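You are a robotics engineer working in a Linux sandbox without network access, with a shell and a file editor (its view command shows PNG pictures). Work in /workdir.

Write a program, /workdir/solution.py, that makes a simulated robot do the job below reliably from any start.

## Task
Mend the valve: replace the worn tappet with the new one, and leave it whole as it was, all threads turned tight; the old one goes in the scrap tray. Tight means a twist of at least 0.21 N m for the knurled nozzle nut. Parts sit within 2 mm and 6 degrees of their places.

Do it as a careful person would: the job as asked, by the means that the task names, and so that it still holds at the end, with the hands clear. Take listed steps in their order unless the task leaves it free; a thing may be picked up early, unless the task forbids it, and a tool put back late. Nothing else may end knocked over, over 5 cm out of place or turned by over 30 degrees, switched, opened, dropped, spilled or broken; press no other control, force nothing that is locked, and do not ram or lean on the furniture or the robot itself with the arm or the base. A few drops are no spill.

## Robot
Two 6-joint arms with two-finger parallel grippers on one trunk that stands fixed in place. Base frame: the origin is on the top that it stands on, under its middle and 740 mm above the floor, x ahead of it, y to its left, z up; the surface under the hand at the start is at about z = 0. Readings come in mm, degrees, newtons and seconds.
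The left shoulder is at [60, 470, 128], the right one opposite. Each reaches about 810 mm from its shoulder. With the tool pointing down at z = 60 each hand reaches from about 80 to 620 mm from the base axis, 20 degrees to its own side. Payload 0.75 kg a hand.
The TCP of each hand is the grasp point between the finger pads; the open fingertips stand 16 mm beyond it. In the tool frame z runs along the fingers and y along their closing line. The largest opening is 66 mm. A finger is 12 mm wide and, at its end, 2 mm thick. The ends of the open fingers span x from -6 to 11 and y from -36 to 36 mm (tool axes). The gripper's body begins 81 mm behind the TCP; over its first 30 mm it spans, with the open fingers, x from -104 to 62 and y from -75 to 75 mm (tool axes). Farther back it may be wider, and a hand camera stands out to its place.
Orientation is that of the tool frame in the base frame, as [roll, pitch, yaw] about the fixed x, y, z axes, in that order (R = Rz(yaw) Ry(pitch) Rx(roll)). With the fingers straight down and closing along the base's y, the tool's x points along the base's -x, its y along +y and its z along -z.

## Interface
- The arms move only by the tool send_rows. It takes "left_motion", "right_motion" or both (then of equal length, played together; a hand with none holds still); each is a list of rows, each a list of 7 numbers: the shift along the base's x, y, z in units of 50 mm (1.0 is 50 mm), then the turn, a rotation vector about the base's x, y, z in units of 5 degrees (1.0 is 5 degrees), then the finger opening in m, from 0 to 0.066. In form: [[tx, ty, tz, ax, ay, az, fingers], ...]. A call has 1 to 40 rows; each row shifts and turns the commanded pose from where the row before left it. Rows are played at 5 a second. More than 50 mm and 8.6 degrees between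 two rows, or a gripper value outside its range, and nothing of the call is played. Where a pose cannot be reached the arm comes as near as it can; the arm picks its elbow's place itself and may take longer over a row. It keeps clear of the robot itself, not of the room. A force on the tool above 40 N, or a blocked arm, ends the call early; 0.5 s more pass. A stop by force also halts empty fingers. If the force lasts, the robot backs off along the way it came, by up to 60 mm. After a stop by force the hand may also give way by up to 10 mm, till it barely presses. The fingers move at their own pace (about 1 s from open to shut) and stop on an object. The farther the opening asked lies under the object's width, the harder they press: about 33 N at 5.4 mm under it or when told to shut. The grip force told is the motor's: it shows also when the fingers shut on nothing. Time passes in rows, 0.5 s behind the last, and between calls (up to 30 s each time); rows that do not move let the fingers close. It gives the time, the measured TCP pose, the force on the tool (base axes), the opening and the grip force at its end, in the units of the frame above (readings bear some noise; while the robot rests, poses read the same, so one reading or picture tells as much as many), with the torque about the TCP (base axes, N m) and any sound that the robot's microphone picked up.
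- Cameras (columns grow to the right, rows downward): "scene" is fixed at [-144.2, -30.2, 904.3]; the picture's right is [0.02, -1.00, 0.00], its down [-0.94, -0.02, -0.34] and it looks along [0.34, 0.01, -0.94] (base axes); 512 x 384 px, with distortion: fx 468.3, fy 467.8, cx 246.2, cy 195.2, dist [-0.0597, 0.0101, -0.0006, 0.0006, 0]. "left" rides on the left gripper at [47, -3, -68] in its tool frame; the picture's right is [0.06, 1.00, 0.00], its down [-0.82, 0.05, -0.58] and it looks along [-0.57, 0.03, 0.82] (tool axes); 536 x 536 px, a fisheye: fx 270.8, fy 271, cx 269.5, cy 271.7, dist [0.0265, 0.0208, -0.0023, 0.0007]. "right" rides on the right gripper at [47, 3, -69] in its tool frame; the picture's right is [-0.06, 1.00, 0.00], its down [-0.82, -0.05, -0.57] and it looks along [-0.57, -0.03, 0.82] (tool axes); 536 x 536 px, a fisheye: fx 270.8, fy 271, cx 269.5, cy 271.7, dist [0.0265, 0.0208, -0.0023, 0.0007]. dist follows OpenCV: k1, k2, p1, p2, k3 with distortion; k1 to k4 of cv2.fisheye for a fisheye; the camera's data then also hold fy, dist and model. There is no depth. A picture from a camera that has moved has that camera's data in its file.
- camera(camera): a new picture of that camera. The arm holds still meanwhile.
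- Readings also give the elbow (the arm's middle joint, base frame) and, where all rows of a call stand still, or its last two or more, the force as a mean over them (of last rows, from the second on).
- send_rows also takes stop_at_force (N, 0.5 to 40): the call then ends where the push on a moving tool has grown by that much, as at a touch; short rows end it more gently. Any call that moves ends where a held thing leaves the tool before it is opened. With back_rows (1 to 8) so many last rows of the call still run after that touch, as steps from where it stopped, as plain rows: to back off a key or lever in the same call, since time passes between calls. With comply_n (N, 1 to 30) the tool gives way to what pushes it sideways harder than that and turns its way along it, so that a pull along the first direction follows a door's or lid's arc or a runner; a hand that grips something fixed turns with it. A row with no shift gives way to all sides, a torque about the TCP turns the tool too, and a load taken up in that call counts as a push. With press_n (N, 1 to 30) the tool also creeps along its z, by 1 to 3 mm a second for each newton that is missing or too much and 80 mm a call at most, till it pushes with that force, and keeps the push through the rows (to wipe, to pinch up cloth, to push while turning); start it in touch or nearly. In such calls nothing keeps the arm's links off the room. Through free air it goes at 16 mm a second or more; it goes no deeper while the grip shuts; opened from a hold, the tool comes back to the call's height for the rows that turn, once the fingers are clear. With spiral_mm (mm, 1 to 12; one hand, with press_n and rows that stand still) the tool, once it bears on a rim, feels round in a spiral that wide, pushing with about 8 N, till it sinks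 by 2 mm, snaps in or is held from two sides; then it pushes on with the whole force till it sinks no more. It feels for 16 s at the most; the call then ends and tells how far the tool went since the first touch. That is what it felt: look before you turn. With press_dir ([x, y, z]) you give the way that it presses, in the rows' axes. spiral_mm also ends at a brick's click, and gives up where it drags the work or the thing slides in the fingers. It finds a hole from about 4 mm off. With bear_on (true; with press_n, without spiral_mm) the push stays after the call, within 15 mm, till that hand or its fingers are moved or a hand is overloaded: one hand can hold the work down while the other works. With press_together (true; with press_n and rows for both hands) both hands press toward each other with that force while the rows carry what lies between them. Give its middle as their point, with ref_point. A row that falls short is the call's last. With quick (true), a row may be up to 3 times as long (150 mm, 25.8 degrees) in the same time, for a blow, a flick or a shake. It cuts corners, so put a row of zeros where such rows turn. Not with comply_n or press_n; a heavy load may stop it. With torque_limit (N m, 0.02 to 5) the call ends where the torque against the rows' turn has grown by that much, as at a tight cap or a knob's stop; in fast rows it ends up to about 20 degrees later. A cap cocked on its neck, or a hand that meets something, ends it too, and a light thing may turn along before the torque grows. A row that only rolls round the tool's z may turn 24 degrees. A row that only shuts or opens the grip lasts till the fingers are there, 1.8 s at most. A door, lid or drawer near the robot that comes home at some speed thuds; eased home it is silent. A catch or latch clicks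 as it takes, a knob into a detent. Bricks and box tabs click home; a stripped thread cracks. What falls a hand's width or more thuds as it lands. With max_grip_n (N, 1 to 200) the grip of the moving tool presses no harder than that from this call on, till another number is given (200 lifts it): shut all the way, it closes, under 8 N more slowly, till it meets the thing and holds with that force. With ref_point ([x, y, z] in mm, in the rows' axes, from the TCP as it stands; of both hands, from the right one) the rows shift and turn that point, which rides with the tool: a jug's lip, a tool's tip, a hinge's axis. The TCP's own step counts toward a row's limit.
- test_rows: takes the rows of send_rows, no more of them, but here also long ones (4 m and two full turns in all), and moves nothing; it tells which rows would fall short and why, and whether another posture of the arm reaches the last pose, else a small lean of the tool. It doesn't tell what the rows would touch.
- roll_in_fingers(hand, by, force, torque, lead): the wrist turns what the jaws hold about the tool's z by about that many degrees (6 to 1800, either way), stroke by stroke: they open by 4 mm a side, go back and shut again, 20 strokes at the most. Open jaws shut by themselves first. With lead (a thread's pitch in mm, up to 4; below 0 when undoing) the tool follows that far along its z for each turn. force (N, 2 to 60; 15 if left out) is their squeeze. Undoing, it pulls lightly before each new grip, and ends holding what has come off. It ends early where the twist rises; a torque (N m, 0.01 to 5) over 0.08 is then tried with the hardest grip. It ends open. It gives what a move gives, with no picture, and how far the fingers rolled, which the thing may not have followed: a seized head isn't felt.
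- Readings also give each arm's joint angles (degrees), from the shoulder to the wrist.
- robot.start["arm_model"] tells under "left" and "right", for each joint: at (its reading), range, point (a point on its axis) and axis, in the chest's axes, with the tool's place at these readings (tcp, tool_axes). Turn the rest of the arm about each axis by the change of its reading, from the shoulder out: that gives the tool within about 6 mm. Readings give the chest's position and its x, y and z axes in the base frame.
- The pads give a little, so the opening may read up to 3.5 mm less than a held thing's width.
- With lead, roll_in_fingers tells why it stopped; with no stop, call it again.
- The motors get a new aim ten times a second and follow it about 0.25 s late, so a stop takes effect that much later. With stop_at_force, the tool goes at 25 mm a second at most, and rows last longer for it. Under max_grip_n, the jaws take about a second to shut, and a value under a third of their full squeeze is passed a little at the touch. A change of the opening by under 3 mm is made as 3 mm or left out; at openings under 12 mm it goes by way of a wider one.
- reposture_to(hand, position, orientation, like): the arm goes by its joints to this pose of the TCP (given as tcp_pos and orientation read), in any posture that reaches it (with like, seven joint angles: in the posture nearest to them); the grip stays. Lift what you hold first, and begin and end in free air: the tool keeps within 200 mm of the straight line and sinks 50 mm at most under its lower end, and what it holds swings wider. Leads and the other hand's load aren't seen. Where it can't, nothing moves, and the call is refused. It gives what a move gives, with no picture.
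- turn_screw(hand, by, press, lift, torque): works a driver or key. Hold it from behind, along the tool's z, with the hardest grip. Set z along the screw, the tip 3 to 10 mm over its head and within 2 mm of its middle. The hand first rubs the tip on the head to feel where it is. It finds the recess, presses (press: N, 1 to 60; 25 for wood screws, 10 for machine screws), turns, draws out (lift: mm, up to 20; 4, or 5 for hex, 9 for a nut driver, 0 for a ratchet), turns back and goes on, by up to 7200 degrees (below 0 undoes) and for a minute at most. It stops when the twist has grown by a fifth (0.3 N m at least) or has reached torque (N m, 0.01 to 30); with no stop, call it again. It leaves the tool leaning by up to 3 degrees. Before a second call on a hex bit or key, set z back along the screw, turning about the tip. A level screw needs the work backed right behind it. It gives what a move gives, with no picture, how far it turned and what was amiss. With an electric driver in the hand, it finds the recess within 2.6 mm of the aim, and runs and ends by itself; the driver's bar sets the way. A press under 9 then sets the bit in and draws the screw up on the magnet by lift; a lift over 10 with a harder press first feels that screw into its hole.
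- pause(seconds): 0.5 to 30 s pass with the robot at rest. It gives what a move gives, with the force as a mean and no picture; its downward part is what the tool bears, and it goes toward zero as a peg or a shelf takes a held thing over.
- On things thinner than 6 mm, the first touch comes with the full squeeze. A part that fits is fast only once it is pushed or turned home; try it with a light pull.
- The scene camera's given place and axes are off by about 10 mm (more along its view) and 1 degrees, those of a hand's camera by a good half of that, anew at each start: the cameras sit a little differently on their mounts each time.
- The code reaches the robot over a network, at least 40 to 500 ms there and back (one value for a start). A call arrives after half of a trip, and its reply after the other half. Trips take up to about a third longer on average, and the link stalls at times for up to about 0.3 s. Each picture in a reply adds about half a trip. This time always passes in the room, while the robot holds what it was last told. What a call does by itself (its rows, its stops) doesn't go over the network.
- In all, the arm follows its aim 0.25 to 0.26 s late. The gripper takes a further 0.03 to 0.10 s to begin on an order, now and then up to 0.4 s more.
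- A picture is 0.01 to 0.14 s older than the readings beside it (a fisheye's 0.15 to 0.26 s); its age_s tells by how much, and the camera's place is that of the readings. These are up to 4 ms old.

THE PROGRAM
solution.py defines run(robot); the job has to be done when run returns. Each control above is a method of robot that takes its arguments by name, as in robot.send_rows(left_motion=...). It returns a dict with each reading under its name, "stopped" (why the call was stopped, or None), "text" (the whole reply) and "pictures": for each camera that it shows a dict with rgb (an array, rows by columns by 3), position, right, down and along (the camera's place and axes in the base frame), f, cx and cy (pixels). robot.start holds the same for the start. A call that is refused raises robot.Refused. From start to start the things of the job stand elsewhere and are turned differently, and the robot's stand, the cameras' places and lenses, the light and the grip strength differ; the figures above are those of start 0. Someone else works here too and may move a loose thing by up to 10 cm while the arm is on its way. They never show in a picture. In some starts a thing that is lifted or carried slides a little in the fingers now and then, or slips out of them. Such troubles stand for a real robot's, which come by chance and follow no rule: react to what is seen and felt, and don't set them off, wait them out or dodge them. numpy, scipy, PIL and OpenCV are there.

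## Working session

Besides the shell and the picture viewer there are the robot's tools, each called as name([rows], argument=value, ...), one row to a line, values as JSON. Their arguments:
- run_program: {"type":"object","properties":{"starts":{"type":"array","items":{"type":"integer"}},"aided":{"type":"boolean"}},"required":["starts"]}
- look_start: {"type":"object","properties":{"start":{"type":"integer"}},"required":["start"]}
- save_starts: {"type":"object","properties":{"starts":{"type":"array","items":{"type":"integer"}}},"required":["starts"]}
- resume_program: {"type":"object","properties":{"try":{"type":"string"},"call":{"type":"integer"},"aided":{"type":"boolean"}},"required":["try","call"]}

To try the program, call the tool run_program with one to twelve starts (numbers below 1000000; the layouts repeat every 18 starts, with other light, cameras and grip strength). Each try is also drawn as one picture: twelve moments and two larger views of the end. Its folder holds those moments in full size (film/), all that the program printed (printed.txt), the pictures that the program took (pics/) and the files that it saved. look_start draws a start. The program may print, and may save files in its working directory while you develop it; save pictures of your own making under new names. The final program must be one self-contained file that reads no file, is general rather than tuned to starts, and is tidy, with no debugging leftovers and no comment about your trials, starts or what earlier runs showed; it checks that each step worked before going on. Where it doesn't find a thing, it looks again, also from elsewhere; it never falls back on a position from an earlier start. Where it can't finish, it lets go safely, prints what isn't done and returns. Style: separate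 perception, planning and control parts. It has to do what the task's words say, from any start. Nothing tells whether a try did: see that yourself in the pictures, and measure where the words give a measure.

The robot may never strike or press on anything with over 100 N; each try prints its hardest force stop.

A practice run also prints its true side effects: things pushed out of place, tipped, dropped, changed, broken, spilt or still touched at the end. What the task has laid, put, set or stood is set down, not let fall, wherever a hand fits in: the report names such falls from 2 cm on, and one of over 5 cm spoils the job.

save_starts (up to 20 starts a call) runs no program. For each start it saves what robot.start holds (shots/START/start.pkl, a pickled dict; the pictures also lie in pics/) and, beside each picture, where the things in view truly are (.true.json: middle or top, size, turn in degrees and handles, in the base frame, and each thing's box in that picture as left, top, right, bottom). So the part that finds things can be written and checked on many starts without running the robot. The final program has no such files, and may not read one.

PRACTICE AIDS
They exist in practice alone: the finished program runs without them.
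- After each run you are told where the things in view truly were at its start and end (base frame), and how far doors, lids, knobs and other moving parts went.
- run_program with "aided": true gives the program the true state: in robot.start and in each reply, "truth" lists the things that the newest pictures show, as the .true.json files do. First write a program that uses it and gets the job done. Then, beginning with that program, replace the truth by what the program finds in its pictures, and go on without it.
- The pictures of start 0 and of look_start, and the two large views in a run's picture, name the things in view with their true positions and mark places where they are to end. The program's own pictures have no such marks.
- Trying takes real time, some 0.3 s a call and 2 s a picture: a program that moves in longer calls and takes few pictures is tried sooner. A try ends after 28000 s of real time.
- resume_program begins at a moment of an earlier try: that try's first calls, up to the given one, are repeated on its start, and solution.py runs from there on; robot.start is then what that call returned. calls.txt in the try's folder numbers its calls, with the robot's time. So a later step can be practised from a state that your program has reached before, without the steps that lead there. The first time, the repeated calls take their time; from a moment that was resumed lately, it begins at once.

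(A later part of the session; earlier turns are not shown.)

```bash
cd /workdir && cp solution.py dev/solution_055.py && awk 'length>120' solution.py | wc -l && grep -n -E "truth|pickle|open\(['\"]|STAGED" solution.py; tail -3 solution.py
```

```text
0

def run(robot):
    Job(robot).run()
```

run_program(starts=[113,114,115,116,117,118,119,120,121,122,123,124])

```text
start 113: the program ran to its end; ended at 537 s after 334 calls; force stops 0; side effects: none; picture: runs/055_start113/film.png
truly, at the start (base frame, mm): new tappet middle [128.0, 156.0, 24.0], turned 8.0 degrees; brass nozzle cap middle [145.0, 40.0, 109.0], turned -90.0 degrees; knurled nozzle nut middle [145.0, 40.0, 98.0], turned -90.0 degrees; scrap tray top [135.0, -210.0, 4.0], turned -90.0 degrees; leaflet middle [349.0, -9.0, 133.0], turned -96.0 degrees; tappet block middle [135.0, 240.0, 17.0], turned -90.0 degrees; scrap tray middle [135.0, -210.0, 11.0], turned -90.0 degrees; seal kit carton middle [395.0, 500.0, 43.0], turned -94.0 degrees
truly, at the end (base frame, mm): brass nozzle cap middle [144.0, 39.0, 109.0], turned -93.0 degrees; knurled nozzle nut middle [145.0, 40.0, 98.0], turned 105.0 degrees; worn tappet middle [138.0, -200.0, 11.0], turned -59.0 degrees; scrap tray top [135.0, -210.0, 4.0], turned -90.0 degrees; tappet block middle [135.0, 240.0, 17.0], turned -90.0 degrees; scrap tray middle [135.0, -210.0, 11.0], turned -90.0 degrees; seal kit carton middle [395.0, 500.0, 43.0], turned -94.0 degrees; leaflet middle [349.0, -9.0, 133.0], turned -96.0 degrees
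The nut is tight: the wrist read 0.43 N m.
The valve is mended.

start 114: the program ran to its end; ended at 649 s after 345 calls; force stops 0; side effects: none; picture: runs/055_start114/film.png
truly, at the start (base frame, mm): new tappet middle [37.0, -91.0, 24.0], turned -66.0 degrees; brass nozzle cap middle [95.0, 40.0, 109.0], turned -90.0 degrees; knurled nozzle nut middle [95.0, 40.0, 98.0], turned -90.0 degrees; scrap tray top [85.0, -210.0, 4.0], turned -90.0 degrees; leaflet middle [290.0, 13.0, 133.0], turned -89.0 degrees; tappet block middle [85.0, 240.0, 17.0], turned -90.0 degrees; scrap tray middle [85.0, -210.0, 11.0], turned -90.0 degrees
truly, at the end (base frame, mm): brass nozzle cap middle [95.0, 40.0, 109.0], turned 89.0 degrees; knurled nozzle nut middle [95.0, 40.0, 98.0], turned 112.0 degrees; worn tappet middle [87.0, -206.0, 11.0], turned -64.0 degrees; scrap tray top [85.0, -210.0, 4.0], turned -90.0 degrees; tappet block middle [85.0, 240.0, 17.0], turned -90.0 degrees; scrap tray middle [85.0, -210.0, 11.0], turned -90.0 degrees; seal kit carton middle [345.0, 500.0, 43.0], turned -94.0 degrees; leaflet middle [290.0, 13.0, 133.0], turned -89.0 degrees
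The nut is tight: the wrist read 0.45 N m.
The valve is mended.

start 115: the program ran to its end; ended at 540 s after 397 calls; force stops 0; side effects: none; picture: runs/055_start115/film.png
truly, at the start (base frame, mm): new tappet middle [76.0, 243.0, 24.0], turned -32.0 degrees; brass nozzle cap middle [145.0, 40.0, 109.0], turned -90.0 degrees; knurled nozzle nut middle [145.0, 40.0, 98.0], turned -90.0 degrees; scrap tray top [135.0, -210.0, 4.0], turned -90.0 degrees; leaflet middle [313.0, -16.0, 133.0], turned -90.0 degrees; tappet block middle [135.0, 240.0, 17.0], turned -90.0 degrees; scrap tray middle [135.0, -210.0, 11.0], turned -90.0 degrees; seal kit carton middle [395.0, 500.0, 43.0], turned -94.0 degrees
truly, at the end (base frame, mm): brass nozzle cap middle [145.0, 40.0, 109.0], turned -93.0 degrees; knurled nozzle nut middle [145.0, 40.0, 98.0], turned 119.0 degrees; worn tappet middle [137.0, -204.0, 11.0], turned -64.0 degrees; scrap tray top [135.0, -210.0, 4.0], turned -90.0 degrees; tappet block middle [135.0, 240.0, 17.0], turned -90.0 degrees; scrap tray middle [135.0, -210.0, 11.0], turned -90.0 degrees; leaflet middle [313.0, -16.0, 133.0], turned -90.0 degrees; seal kit carton middle [395.0, 500.0, 43.0], turned -94.0 degrees
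Setback: the nut has shifted in the fingers.
The nut is tight: the wrist read 0.46 N m.
The valve is mended.

start 116: the program ran to its end; ended at 474 s after 332 calls; force stops 0; side effects: none; picture: runs/055_start116/film.png
truly, at the start (base frame, mm): new tappet middle [161.0, 164.0, 24.0], turned 111.0 degrees; brass nozzle cap middle [145.0, 40.0, 109.0], turned -90.0 degrees; knurled nozzle nut middle [145.0, 40.0, 98.0], turned -90.0 degrees; scrap tray top [135.0, -210.0, 4.0], turned -90.0 degrees; leaflet middle [332.0, 75.0, 133.0], turned -97.0 degrees; tappet block middle [135.0, 240.0, 17.0], turned -90.0 degrees; scrap tray middle [135.0, -210.0, 11.0], turned -90.0 degrees; seal kit carton middle [395.0, 500.0, 43.0], turned -94.0 degrees
truly, at the end (base frame, mm): brass nozzle cap middle [144.0, 39.0, 109.0], turned -92.0 degrees; knurled nozzle nut middle [145.0, 40.0, 98.0], turned 113.0 degrees; worn tappet middle [145.0, -216.0, 11.0], turned 159.0 degrees; scrap tray top [135.0, -210.0, 4.0], turned -90.0 degrees; tappet block middle [135.0, 240.0, 17.0], turned -90.0 degrees; scrap tray middle [135.0, -210.0, 11.0], turned -90.0 degrees; leaflet middle [332.0, 75.0, 133.0], turned -97.0 degrees; seal kit carton middle [395.0, 500.0, 43.0], turned -94.0 degrees
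The nut is tight: the wrist read 0.46 N m.
The valve is mended.

start 117: the program ran to its end; ended at 483 s after 331 calls; force stops 0; side effects: none; picture: runs/055_start117/film.png
truly, at the start (base frame, mm): new tappet middle [82.0, 127.0, 24.0], turned 107.0 degrees; brass nozzle cap middle [145.0, 40.0, 109.0], turned -90.0 degrees; knurled nozzle nut middle [145.0, 40.0, 98.0], turned -90.0 degrees; scrap tray top [135.0, -210.0, 4.0], turned -90.0 degrees; leaflet middle [329.0, 97.0, 133.0], turned -96.0 degrees; scrap tray middle [135.0, -210.0, 11.0], turned -90.0 degrees; tappet block middle [135.0, 240.0, 17.0], turned -90.0 degrees; seal kit carton middle [395.0, 500.0, 43.0], turned -94.0 degrees
truly, at the end (base frame, mm): brass nozzle cap middle [145.0, 40.0, 109.0], turned -92.0 degrees; knurled nozzle nut middle [145.0, 40.0, 98.0], turned 108.0 degrees; worn tappet middle [137.0, -203.0, 11.0], turned -63.0 degrees; scrap tray top [135.0, -210.0, 4.0], turned -90.0 degrees; tappet block middle [135.0, 240.0, 17.0], turned -90.0 degrees; scrap tray middle [135.0, -210.0, 11.0], turned -90.0 degrees; leaflet middle [329.0, 97.0, 133.0], turned -96.0 degrees; seal kit carton middle [395.0, 500.0, 43.0], turned -94.0 degrees
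The nut is tight: the wrist read 0.46 N m.
The valve is mended.

start 118: the program ran to its end; ended at 507 s after 351 calls; force stops 0; side effects: none; picture: runs/055_start118/film.png
truly, at the start (base frame, mm): new tappet middle [198.0, 72.0, 24.0], turned 40.0 degrees; knurled nozzle nut middle [145.0, 40.0, 98.0], turned -90.0 degrees; scrap tray top [135.0, -210.0, 4.0], turned -90.0 degrees; leaflet middle [347.0, 4.0, 133.0], turned -85.0 degrees; tappet block middle [135.0, 240.0, 17.0], turned -90.0 degrees; scrap tray middle [135.0, -210.0, 11.0], turned -90.0 degrees; seal kit carton middle [395.0, 500.0, 43.0], turned -94.0 degrees
truly, at the end (base frame, mm): brass nozzle cap middle [145.0, 40.0, 109.0], turned -84.0 degrees; knurled nozzle nut middle [145.0, 40.0, 98.0], turned -55.0 degrees; worn tappet middle [140.0, -206.0, 11.0], turned -60.0 degrees; scrap tray top [135.0, -210.0, 4.0], turned -90.0 degrees; tappet block middle [135.0, 240.0, 17.0], turned -90.0 degrees; scrap tray middle [135.0, -210.0, 11.0], turned -90.0 degrees; seal kit carton middle [395.0, 500.0, 43.0], turned -94.0 degrees; leaflet middle [347.0, 4.0, 133.0], turned -85.0 degrees
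The nut is tight: the wrist read 0.49 N m.
The valve is mended.

start 119: the program ran to its end; ended at 600 s after 338 calls; force stops 0; side effects: none; picture: runs/055_start119/film.png
truly, at the start (base frame, mm): new tappet middle [142.0, 155.0, 24.0], turned -91.0 degrees; brass nozzle cap middle [145.0, 40.0, 109.0], turned -90.0 degrees; knurled nozzle nut middle [145.0, 40.0, 98.0], turned -90.0 degrees; scrap tray top [135.0, -210.0, 4.0], turned -90.0 degrees; leaflet middle [367.0, 48.0, 133.0], turned -91.0 degrees; tappet block middle [135.0, 240.0, 17.0], turned -90.0 degrees; scrap tray middle [135.0, -210.0, 11.0], turned -90.0 degrees; seal kit carton middle [395.0, 500.0, 43.0], turned -94.0 degrees
truly, at the end (base frame, mm): brass nozzle cap middle [145.0, 39.0, 109.0], turned -89.0 degrees; knurled nozzle nut middle [145.0, 40.0, 98.0], turned -46.0 degrees; worn tappet middle [145.0, -210.0, 11.0], turned -65.0 degrees; scrap tray top [135.0, -210.0, 4.0], turned -90.0 degrees; tappet block middle [135.0, 240.0, 17.0], turned -90.0 degrees; scrap tray middle [135.0, -210.0, 11.0], turned -90.0 degrees; leaflet middle [367.0, 48.0, 133.0], turned -91.0 degrees; seal kit carton middle [395.0, 500.0, 43.0], turned -94.0 degrees
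The nut is tight: the wrist read 0.41 N m.
The valve is mended.

start 120: the program ran to its end; ended at 539 s after 378 calls; force stops 0; side effects: none; picture: runs/055_start120/film.png
truly, at the start (base frame, mm): new tappet middle [209.0, 184.0, 24.0], turned -16.0 degrees; brass nozzle cap middle [145.0, 40.0, 109.0], turned -90.0 degrees; knurled nozzle nut middle [145.0, 40.0, 98.0], turned -90.0 degrees; scrap tray top [135.0, -210.0, 4.0], turned -90.0 degrees; leaflet middle [349.0, 124.0, 133.0], turned -86.0 degrees; tappet block middle [135.0, 240.0, 17.0], turned -90.0 degrees; scrap tray middle [135.0, -210.0, 11.0], turned -90.0 degrees; seal kit carton middle [395.0, 500.0, 43.0], turned -94.0 degrees
truly, at the end (base frame, mm): brass nozzle cap middle [146.0, 40.0, 109.0], turned -13.0 degrees; knurled nozzle nut middle [145.0, 40.0, 98.0], turned -56.0 degrees; worn tappet middle [137.0, -204.0, 11.0], turned -64.0 degrees; scrap tray top [135.0, -210.0, 4.0], turned -90.0 degrees; tappet block middle [135.0, 240.0, 17.0], turned -90.0 degrees; scrap tray middle [135.0, -210.0, 11.0], turned -90.0 degrees; leaflet middle [349.0, 124.0, 133.0], turned -86.0 degrees; seal kit carton middle [395.0, 500.0, 43.0], turned -94.0 degrees
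Setback: the cap has left the fingers.
The nut is tight: the wrist read 0.50 N m.
The valve is mended.

start 121: the program ran to its end; ended at 613 s after 368 calls; force stops 0; side effects: none; picture: runs/055_start121/film.png
truly, at the start (base frame, mm): new tappet middle [30.0, 261.0, 24.0], turned -55.0 degrees; brass nozzle cap middle [145.0, 40.0, 109.0], turned -90.0 degrees; knurled nozzle nut middle [145.0, 40.0, 98.0], turned -90.0 degrees; scrap tray top [135.0, -210.0, 4.0], turned -90.0 degrees; leaflet middle [350.0, -38.0, 133.0], turned -85.0 degrees; seal kit carton middle [395.0, 500.0, 43.0], turned -94.0 degrees; scrap tray middle [135.0, -210.0, 11.0], turned -90.0 degrees; tappet block middle [135.0, 240.0, 17.0], turned -90.0 degrees
truly, at the end (base frame, mm): brass nozzle cap middle [145.0, 40.0, 109.0], turned -89.0 degrees; knurled nozzle nut middle [145.0, 40.0, 98.0], turned -25.0 degrees; worn tappet middle [142.0, -215.0, 11.0], turned -94.0 degrees; scrap tray top [135.0, -210.0, 4.0], turned -90.0 degrees; tappet block middle [135.0, 240.0, 17.0], turned -90.0 degrees; scrap tray middle [135.0, -210.0, 11.0], turned -90.0 degrees; leaflet middle [350.0, -38.0, 133.0], turned -85.0 degrees; seal kit carton middle [395.0, 500.0, 43.0], turned -94.0 degrees
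Setback: the nut has shifted in the fingers.
The nut is tight: the wrist read 0.43 N m.
The valve is mended.

start 122: the program ran to its end; ended at 493 s after 369 calls; force stops 0; side effects: none; picture: runs/055_start122/film.png
truly, at the start (base frame, mm): new tappet middle [170.0, 167.0, 24.0], turned -105.0 degrees; brass nozzle cap middle [145.0, 40.0, 109.0], turned -90.0 degrees; knurled nozzle nut middle [145.0, 40.0, 98.0], turned -90.0 degrees; scrap tray top [135.0, -210.0, 4.0], turned -90.0 degrees; leaflet middle [348.0, 40.0, 133.0], turned -86.0 degrees; tappet block middle [135.0, 240.0, 17.0], turned -90.0 degrees; scrap tray middle [135.0, -210.0, 11.0], turned -90.0 degrees; seal kit carton middle [395.0, 500.0, 43.0], turned -94.0 degrees
truly, at the end (base frame, mm): brass nozzle cap middle [146.0, 40.0, 109.0], turned -89.0 degrees; knurled nozzle nut middle [145.0, 40.0, 98.0], turned -58.0 degrees; worn tappet middle [138.0, -207.0, 11.0], turned -59.0 degrees; scrap tray top [135.0, -210.0, 4.0], turned -90.0 degrees; tappet block middle [135.0, 240.0, 17.0], turned -90.0 degrees; scrap tray middle [135.0, -210.0, 11.0], turned -90.0 degrees; leaflet middle [348.0, 40.0, 133.0], turned -86.0 degrees; seal kit carton middle [395.0, 500.0, 43.0], turned -94.0 degrees
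Setback: the new tappet has left the fingers.
The nut is tight: the wrist read 0.44 N m.
The valve is mended.

start 123: the program ran to its end; ended at 629 s after 328 calls; force stops 0; side effects: none; picture: runs/055_start123/film.png
truly, at the start (base frame, mm): new tappet middle [196.0, 209.0, 24.0], turned -74.0 degrees; brass nozzle cap middle [145.0, 40.0, 109.0], turned -90.0 degrees; knurled nozzle nut middle [145.0, 40.0, 98.0], turned -90.0 degrees; scrap tray top [135.0, -210.0, 4.0], turned -90.0 degrees; leaflet middle [372.0, 93.0, 133.0], turned -91.0 degrees; tappet block middle [135.0, 240.0, 17.0], turned -90.0 degrees; seal kit carton middle [395.0, 500.0, 43.0], turned -94.0 degrees; scrap tray middle [135.0, -210.0, 11.0], turned -90.0 degrees
truly, at the end (base frame, mm): brass nozzle cap middle [146.0, 40.0, 109.0], turned -87.0 degrees; knurled nozzle nut middle [145.0, 40.0, 98.0], turned -57.0 degrees; worn tappet middle [138.0, -206.0, 11.0], turned -64.0 degrees; scrap tray top [135.0, -210.0, 4.0], turned -90.0 degrees; tappet block middle [135.0, 240.0, 17.0], turned -90.0 degrees; scrap tray middle [135.0, -210.0, 11.0], turned -90.0 degrees; leaflet middle [372.0, 93.0, 133.0], turned -91.0 degrees; seal kit carton middle [395.0, 500.0, 43.0], turned -94.0 degrees
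The nut is tight: the wrist read 0.46 N m.
The valve is mended.

start 124: the program ran to its end; ended at 532 s after 331 calls; force stops 0; side effects: none; picture: runs/055_start124/film.png
truly, at the start (base frame, mm): new tappet middle [208.0, -26.0, 24.0], turned -168.0 degrees; brass nozzle cap middle [145.0, 40.0, 109.0], turned -90.0 degrees; knurled nozzle nut middle [145.0, 40.0, 98.0], turned -90.0 degrees; scrap tray top [135.0, -210.0, 4.0], turned -90.0 degrees; leaflet middle [347.0, -32.0, 133.0], turned -95.0 degrees; scrap tray middle [135.0, -210.0, 11.0], turned -90.0 degrees; tappet block middle [135.0, 240.0, 17.0], turned -90.0 degrees
truly, at the end (base frame, mm): brass nozzle cap middle [146.0, 40.0, 109.0], turned -95.0 degrees; knurled nozzle nut middle [145.0, 40.0, 98.0], turned 115.0 degrees; worn tappet middle [134.0, -197.0, 11.0], turned -54.0 degrees; scrap tray top [135.0, -210.0, 4.0], turned -90.0 degrees; tappet block middle [135.0, 240.0, 17.0], turned -90.0 degrees; scrap tray middle [135.0, -210.0, 11.0], turned -90.0 degrees; leaflet middle [347.0, -32.0, 133.0], turned -95.0 degrees; seal kit carton middle [395.0, 500.0, 43.0], turned -94.0 degrees
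The nut is tight: the wrist read 0.43 N m.
The valve is mended.
```

```bash
cd /workdir && cmp solution.py dev/solution_055.py && echo same && wc -l solution.py && ls && ls -d */ | head -30; ls -dt tries/* runs/* 2>/dev/null | head -15
```

```text
same
1883 solution.py
dev
pics
runs
shots
solution.py
src
start0
view
dev/
pics/
runs/
shots/
src/
start0/
view/
runs/055_start114
runs/055_start123
runs/055_start121
runs/055_start119
runs/055_start115
runs/055_start120
runs/055_start113
runs/055_start124
runs/055_start118
runs/055_start122
runs/055_start116
runs/055_start117
runs/054_start3
runs/054_start2
runs/054_start4
```

```bash
cd /workdir && grep -nE "open\(|pickle|imwrite|np\.save|np\.load|truth|\.true|start [0-9]|trial|debug|TODO" solution.py | head -20; echo ---; sed -n 1,60p solution.py
```

```text
1178:            self.open(opening)
1335:    def open(self, opening):
1523:        arm.open(66)
1571:        arm.open(part.opening)
1583:            arm.open(part.opening)
1622:        arm.open(arm.part.opening)
1641:        arm.open(40)
1659:        arm.open(part.opening)
1674:            arm.open(part.opening)
1725:        arm.open(NUT_OPENING)
1754:            arm.open(NUT_OPENING)
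1762:            arm.open(NUT_OPENING)
1767:        arm.open(NUT_OPENING)
1844:            arm.open(arm.part.opening)
---
"""Replace the worn tappet of the jet valve.

Nut off, cap off, worn tappet into the scrap tray, new tappet in, cap on, nut tight.
Lengths are in mm and angles in degrees. The file has five parts: geometry,
perception, planning, control and the job itself.
"""
import itertools
from contextlib import suppress
from dataclasses import dataclass

import cv2
import numpy as np
from scipy.linalg import block_diag
from scipy.ndimage import map_coordinates, maximum_filter
from scipy.optimize import least_squares
from scipy.spatial.transform import Rotation


class Failure(Exception):
    """A step did not work."""


class Setback(Failure):
    """A step did not work, but it may be tried again."""


# ======================================================================== Geometry

UP = np.array([0.0, 0.0, 1.0])


def turn(vector):
    """Rotation matrix of a rotation vector."""
    return cv2.Rodrigues(np.radians(np.asarray(vector, float)))[0]


def turn_vector(matrix):
    return Rotation.from_matrix(matrix).as_rotvec(degrees=True)


def unit(vector):
    return vector / np.linalg.norm(vector, axis=-1, keepdims=True)


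def heading(azimuth):
    """Level unit vector(s) toward an azimuth."""
    a = np.radians(azimuth)
    return np.stack([np.cos(a), np.sin(a), 0 * a], -1)


def azimuth_of(vector):
    return np.degrees(np.arctan2(vector[1], vector[0]))


def swing(a, b):
    """The least rotation that takes direction a to direction b."""
    axis = np.cross(a, b)
    size = np.linalg.norm(axis)
    return turn(axis / max(size, 1e-9) * np.degrees(np.arctan2(size, np.dot(a, b))))
```

```bash
cd /workdir && ls runs/055_start120; for s in 113 114 115 116 117 118 119 120 121 122 123 124; do echo "== $s"; cat runs/055_start$s/printed.txt; done
```

```text
calls.txt
film
film.png
pics
printed.txt
solution.py
== 113
The nut is tight: the wrist read 0.43 N m.
The valve is mended.
== 114
The nut is tight: the wrist read 0.45 N m.
The valve is mended.
== 115
Setback: the nut has shifted in the fingers.
The nut is tight: the wrist read 0.46 N m.
The valve is mended.
== 116
The nut is tight: the wrist read 0.46 N m.
The valve is mended.
== 117
The nut is tight: the wrist read 0.46 N m.
The valve is mended.
== 118
The nut is tight: the wrist read 0.49 N m.
The valve is mended.
== 119
The nut is tight: the wrist read 0.41 N m.
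The valve is mended.
== 120
Setback: the cap has left the fingers.
The nut is tight: the wrist read 0.50 N m.
The valve is mended.
== 121
Setback: the nut has shifted in the fingers.
The nut is tight: the wrist read 0.43 N m.
The valve is mended.
== 122
Setback: the new tappet has left the fingers.
The nut is tight: the wrist read 0.44 N m.
The valve is mended.
== 123
The nut is tight: the wrist read 0.46 N m.
The valve is mended.
== 124
The nut is tight: the wrist read 0.43 N m.
The valve is mended.
```

View /workdir/runs/055_start120/film.png

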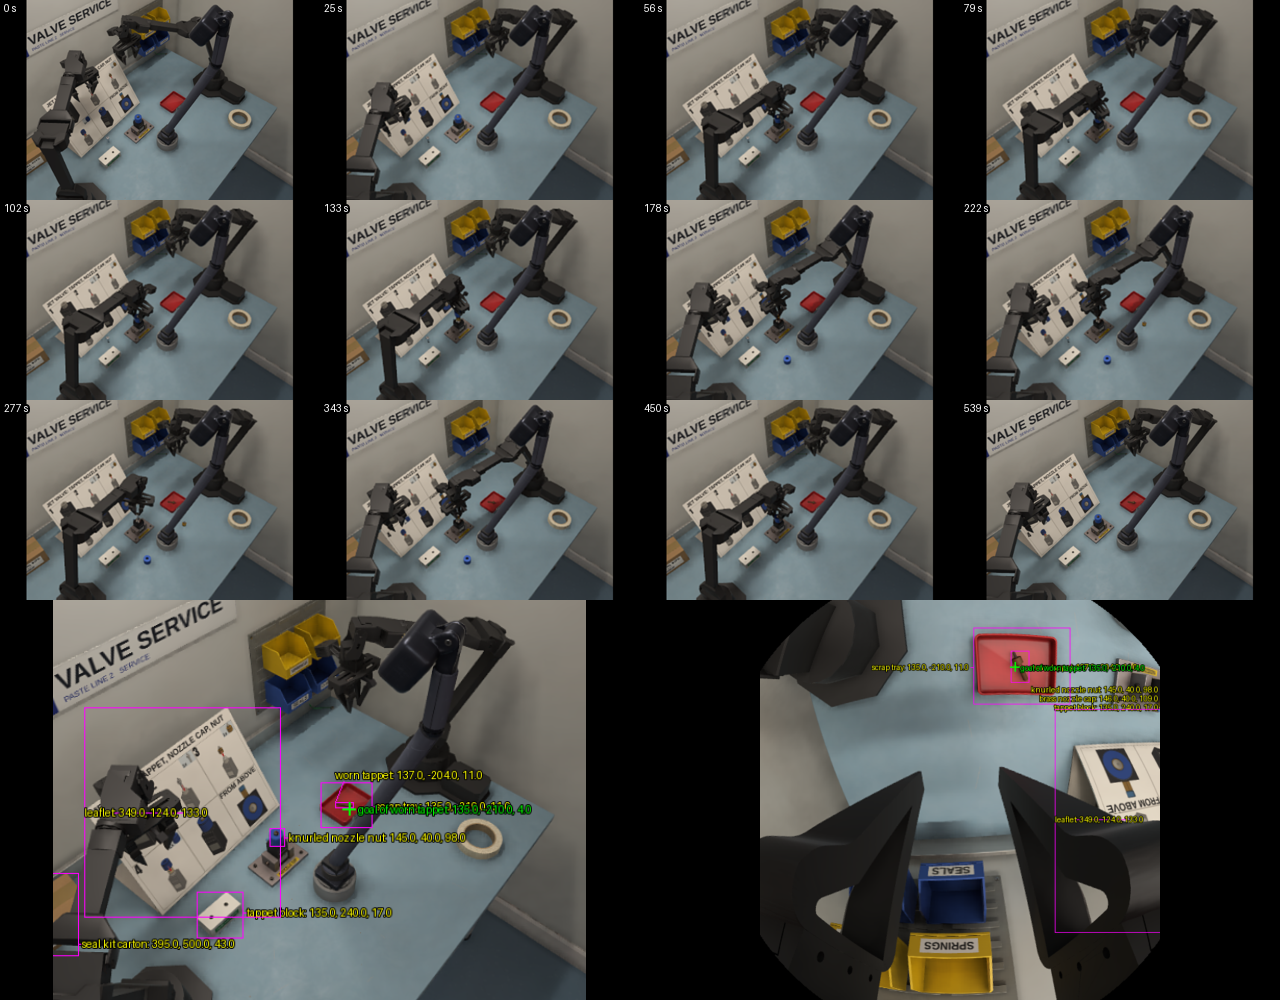

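View /workdir/runs/055_start122/film.png

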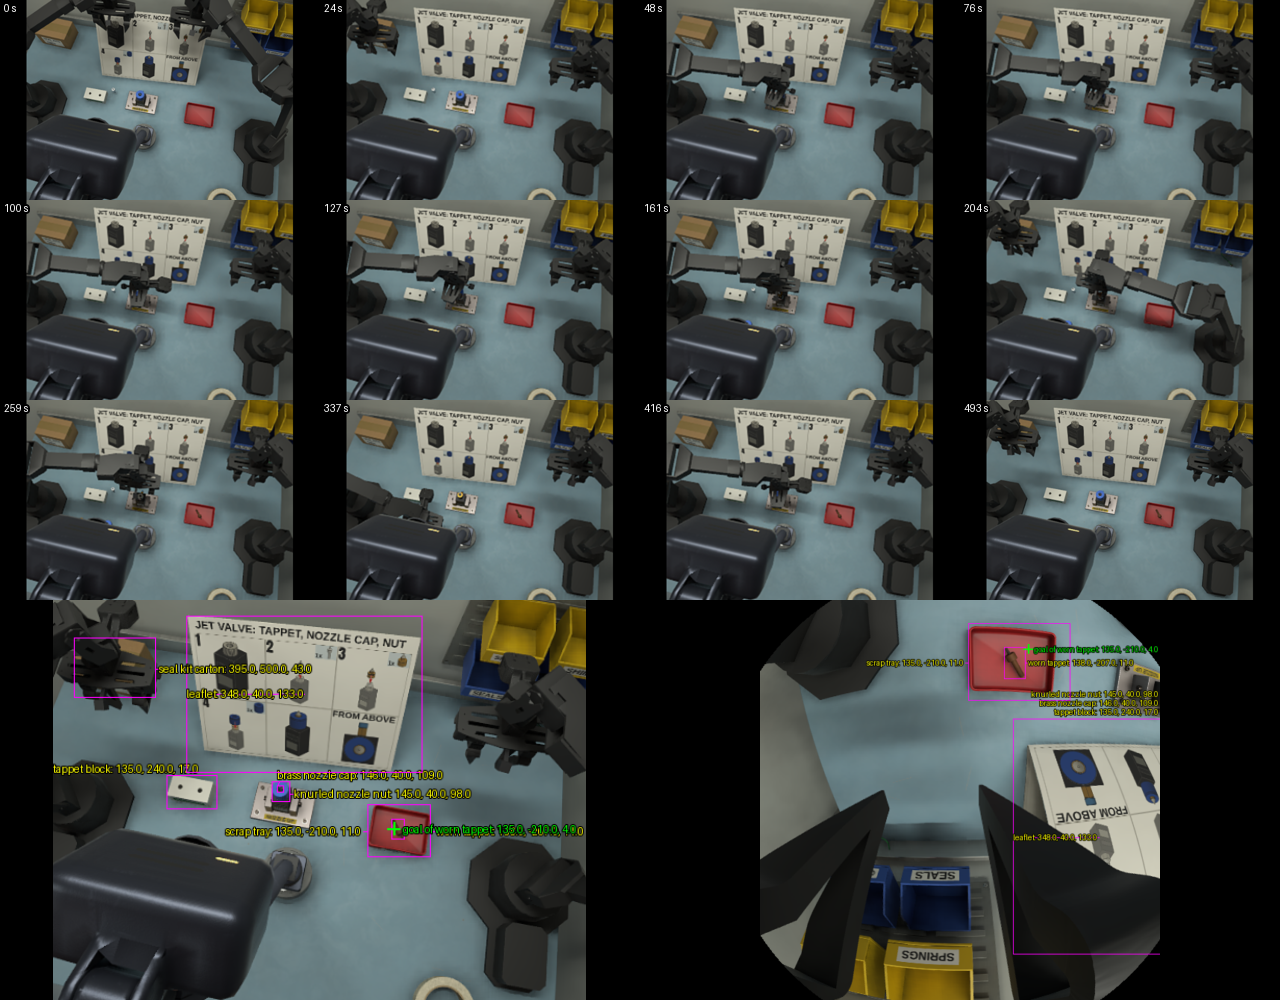

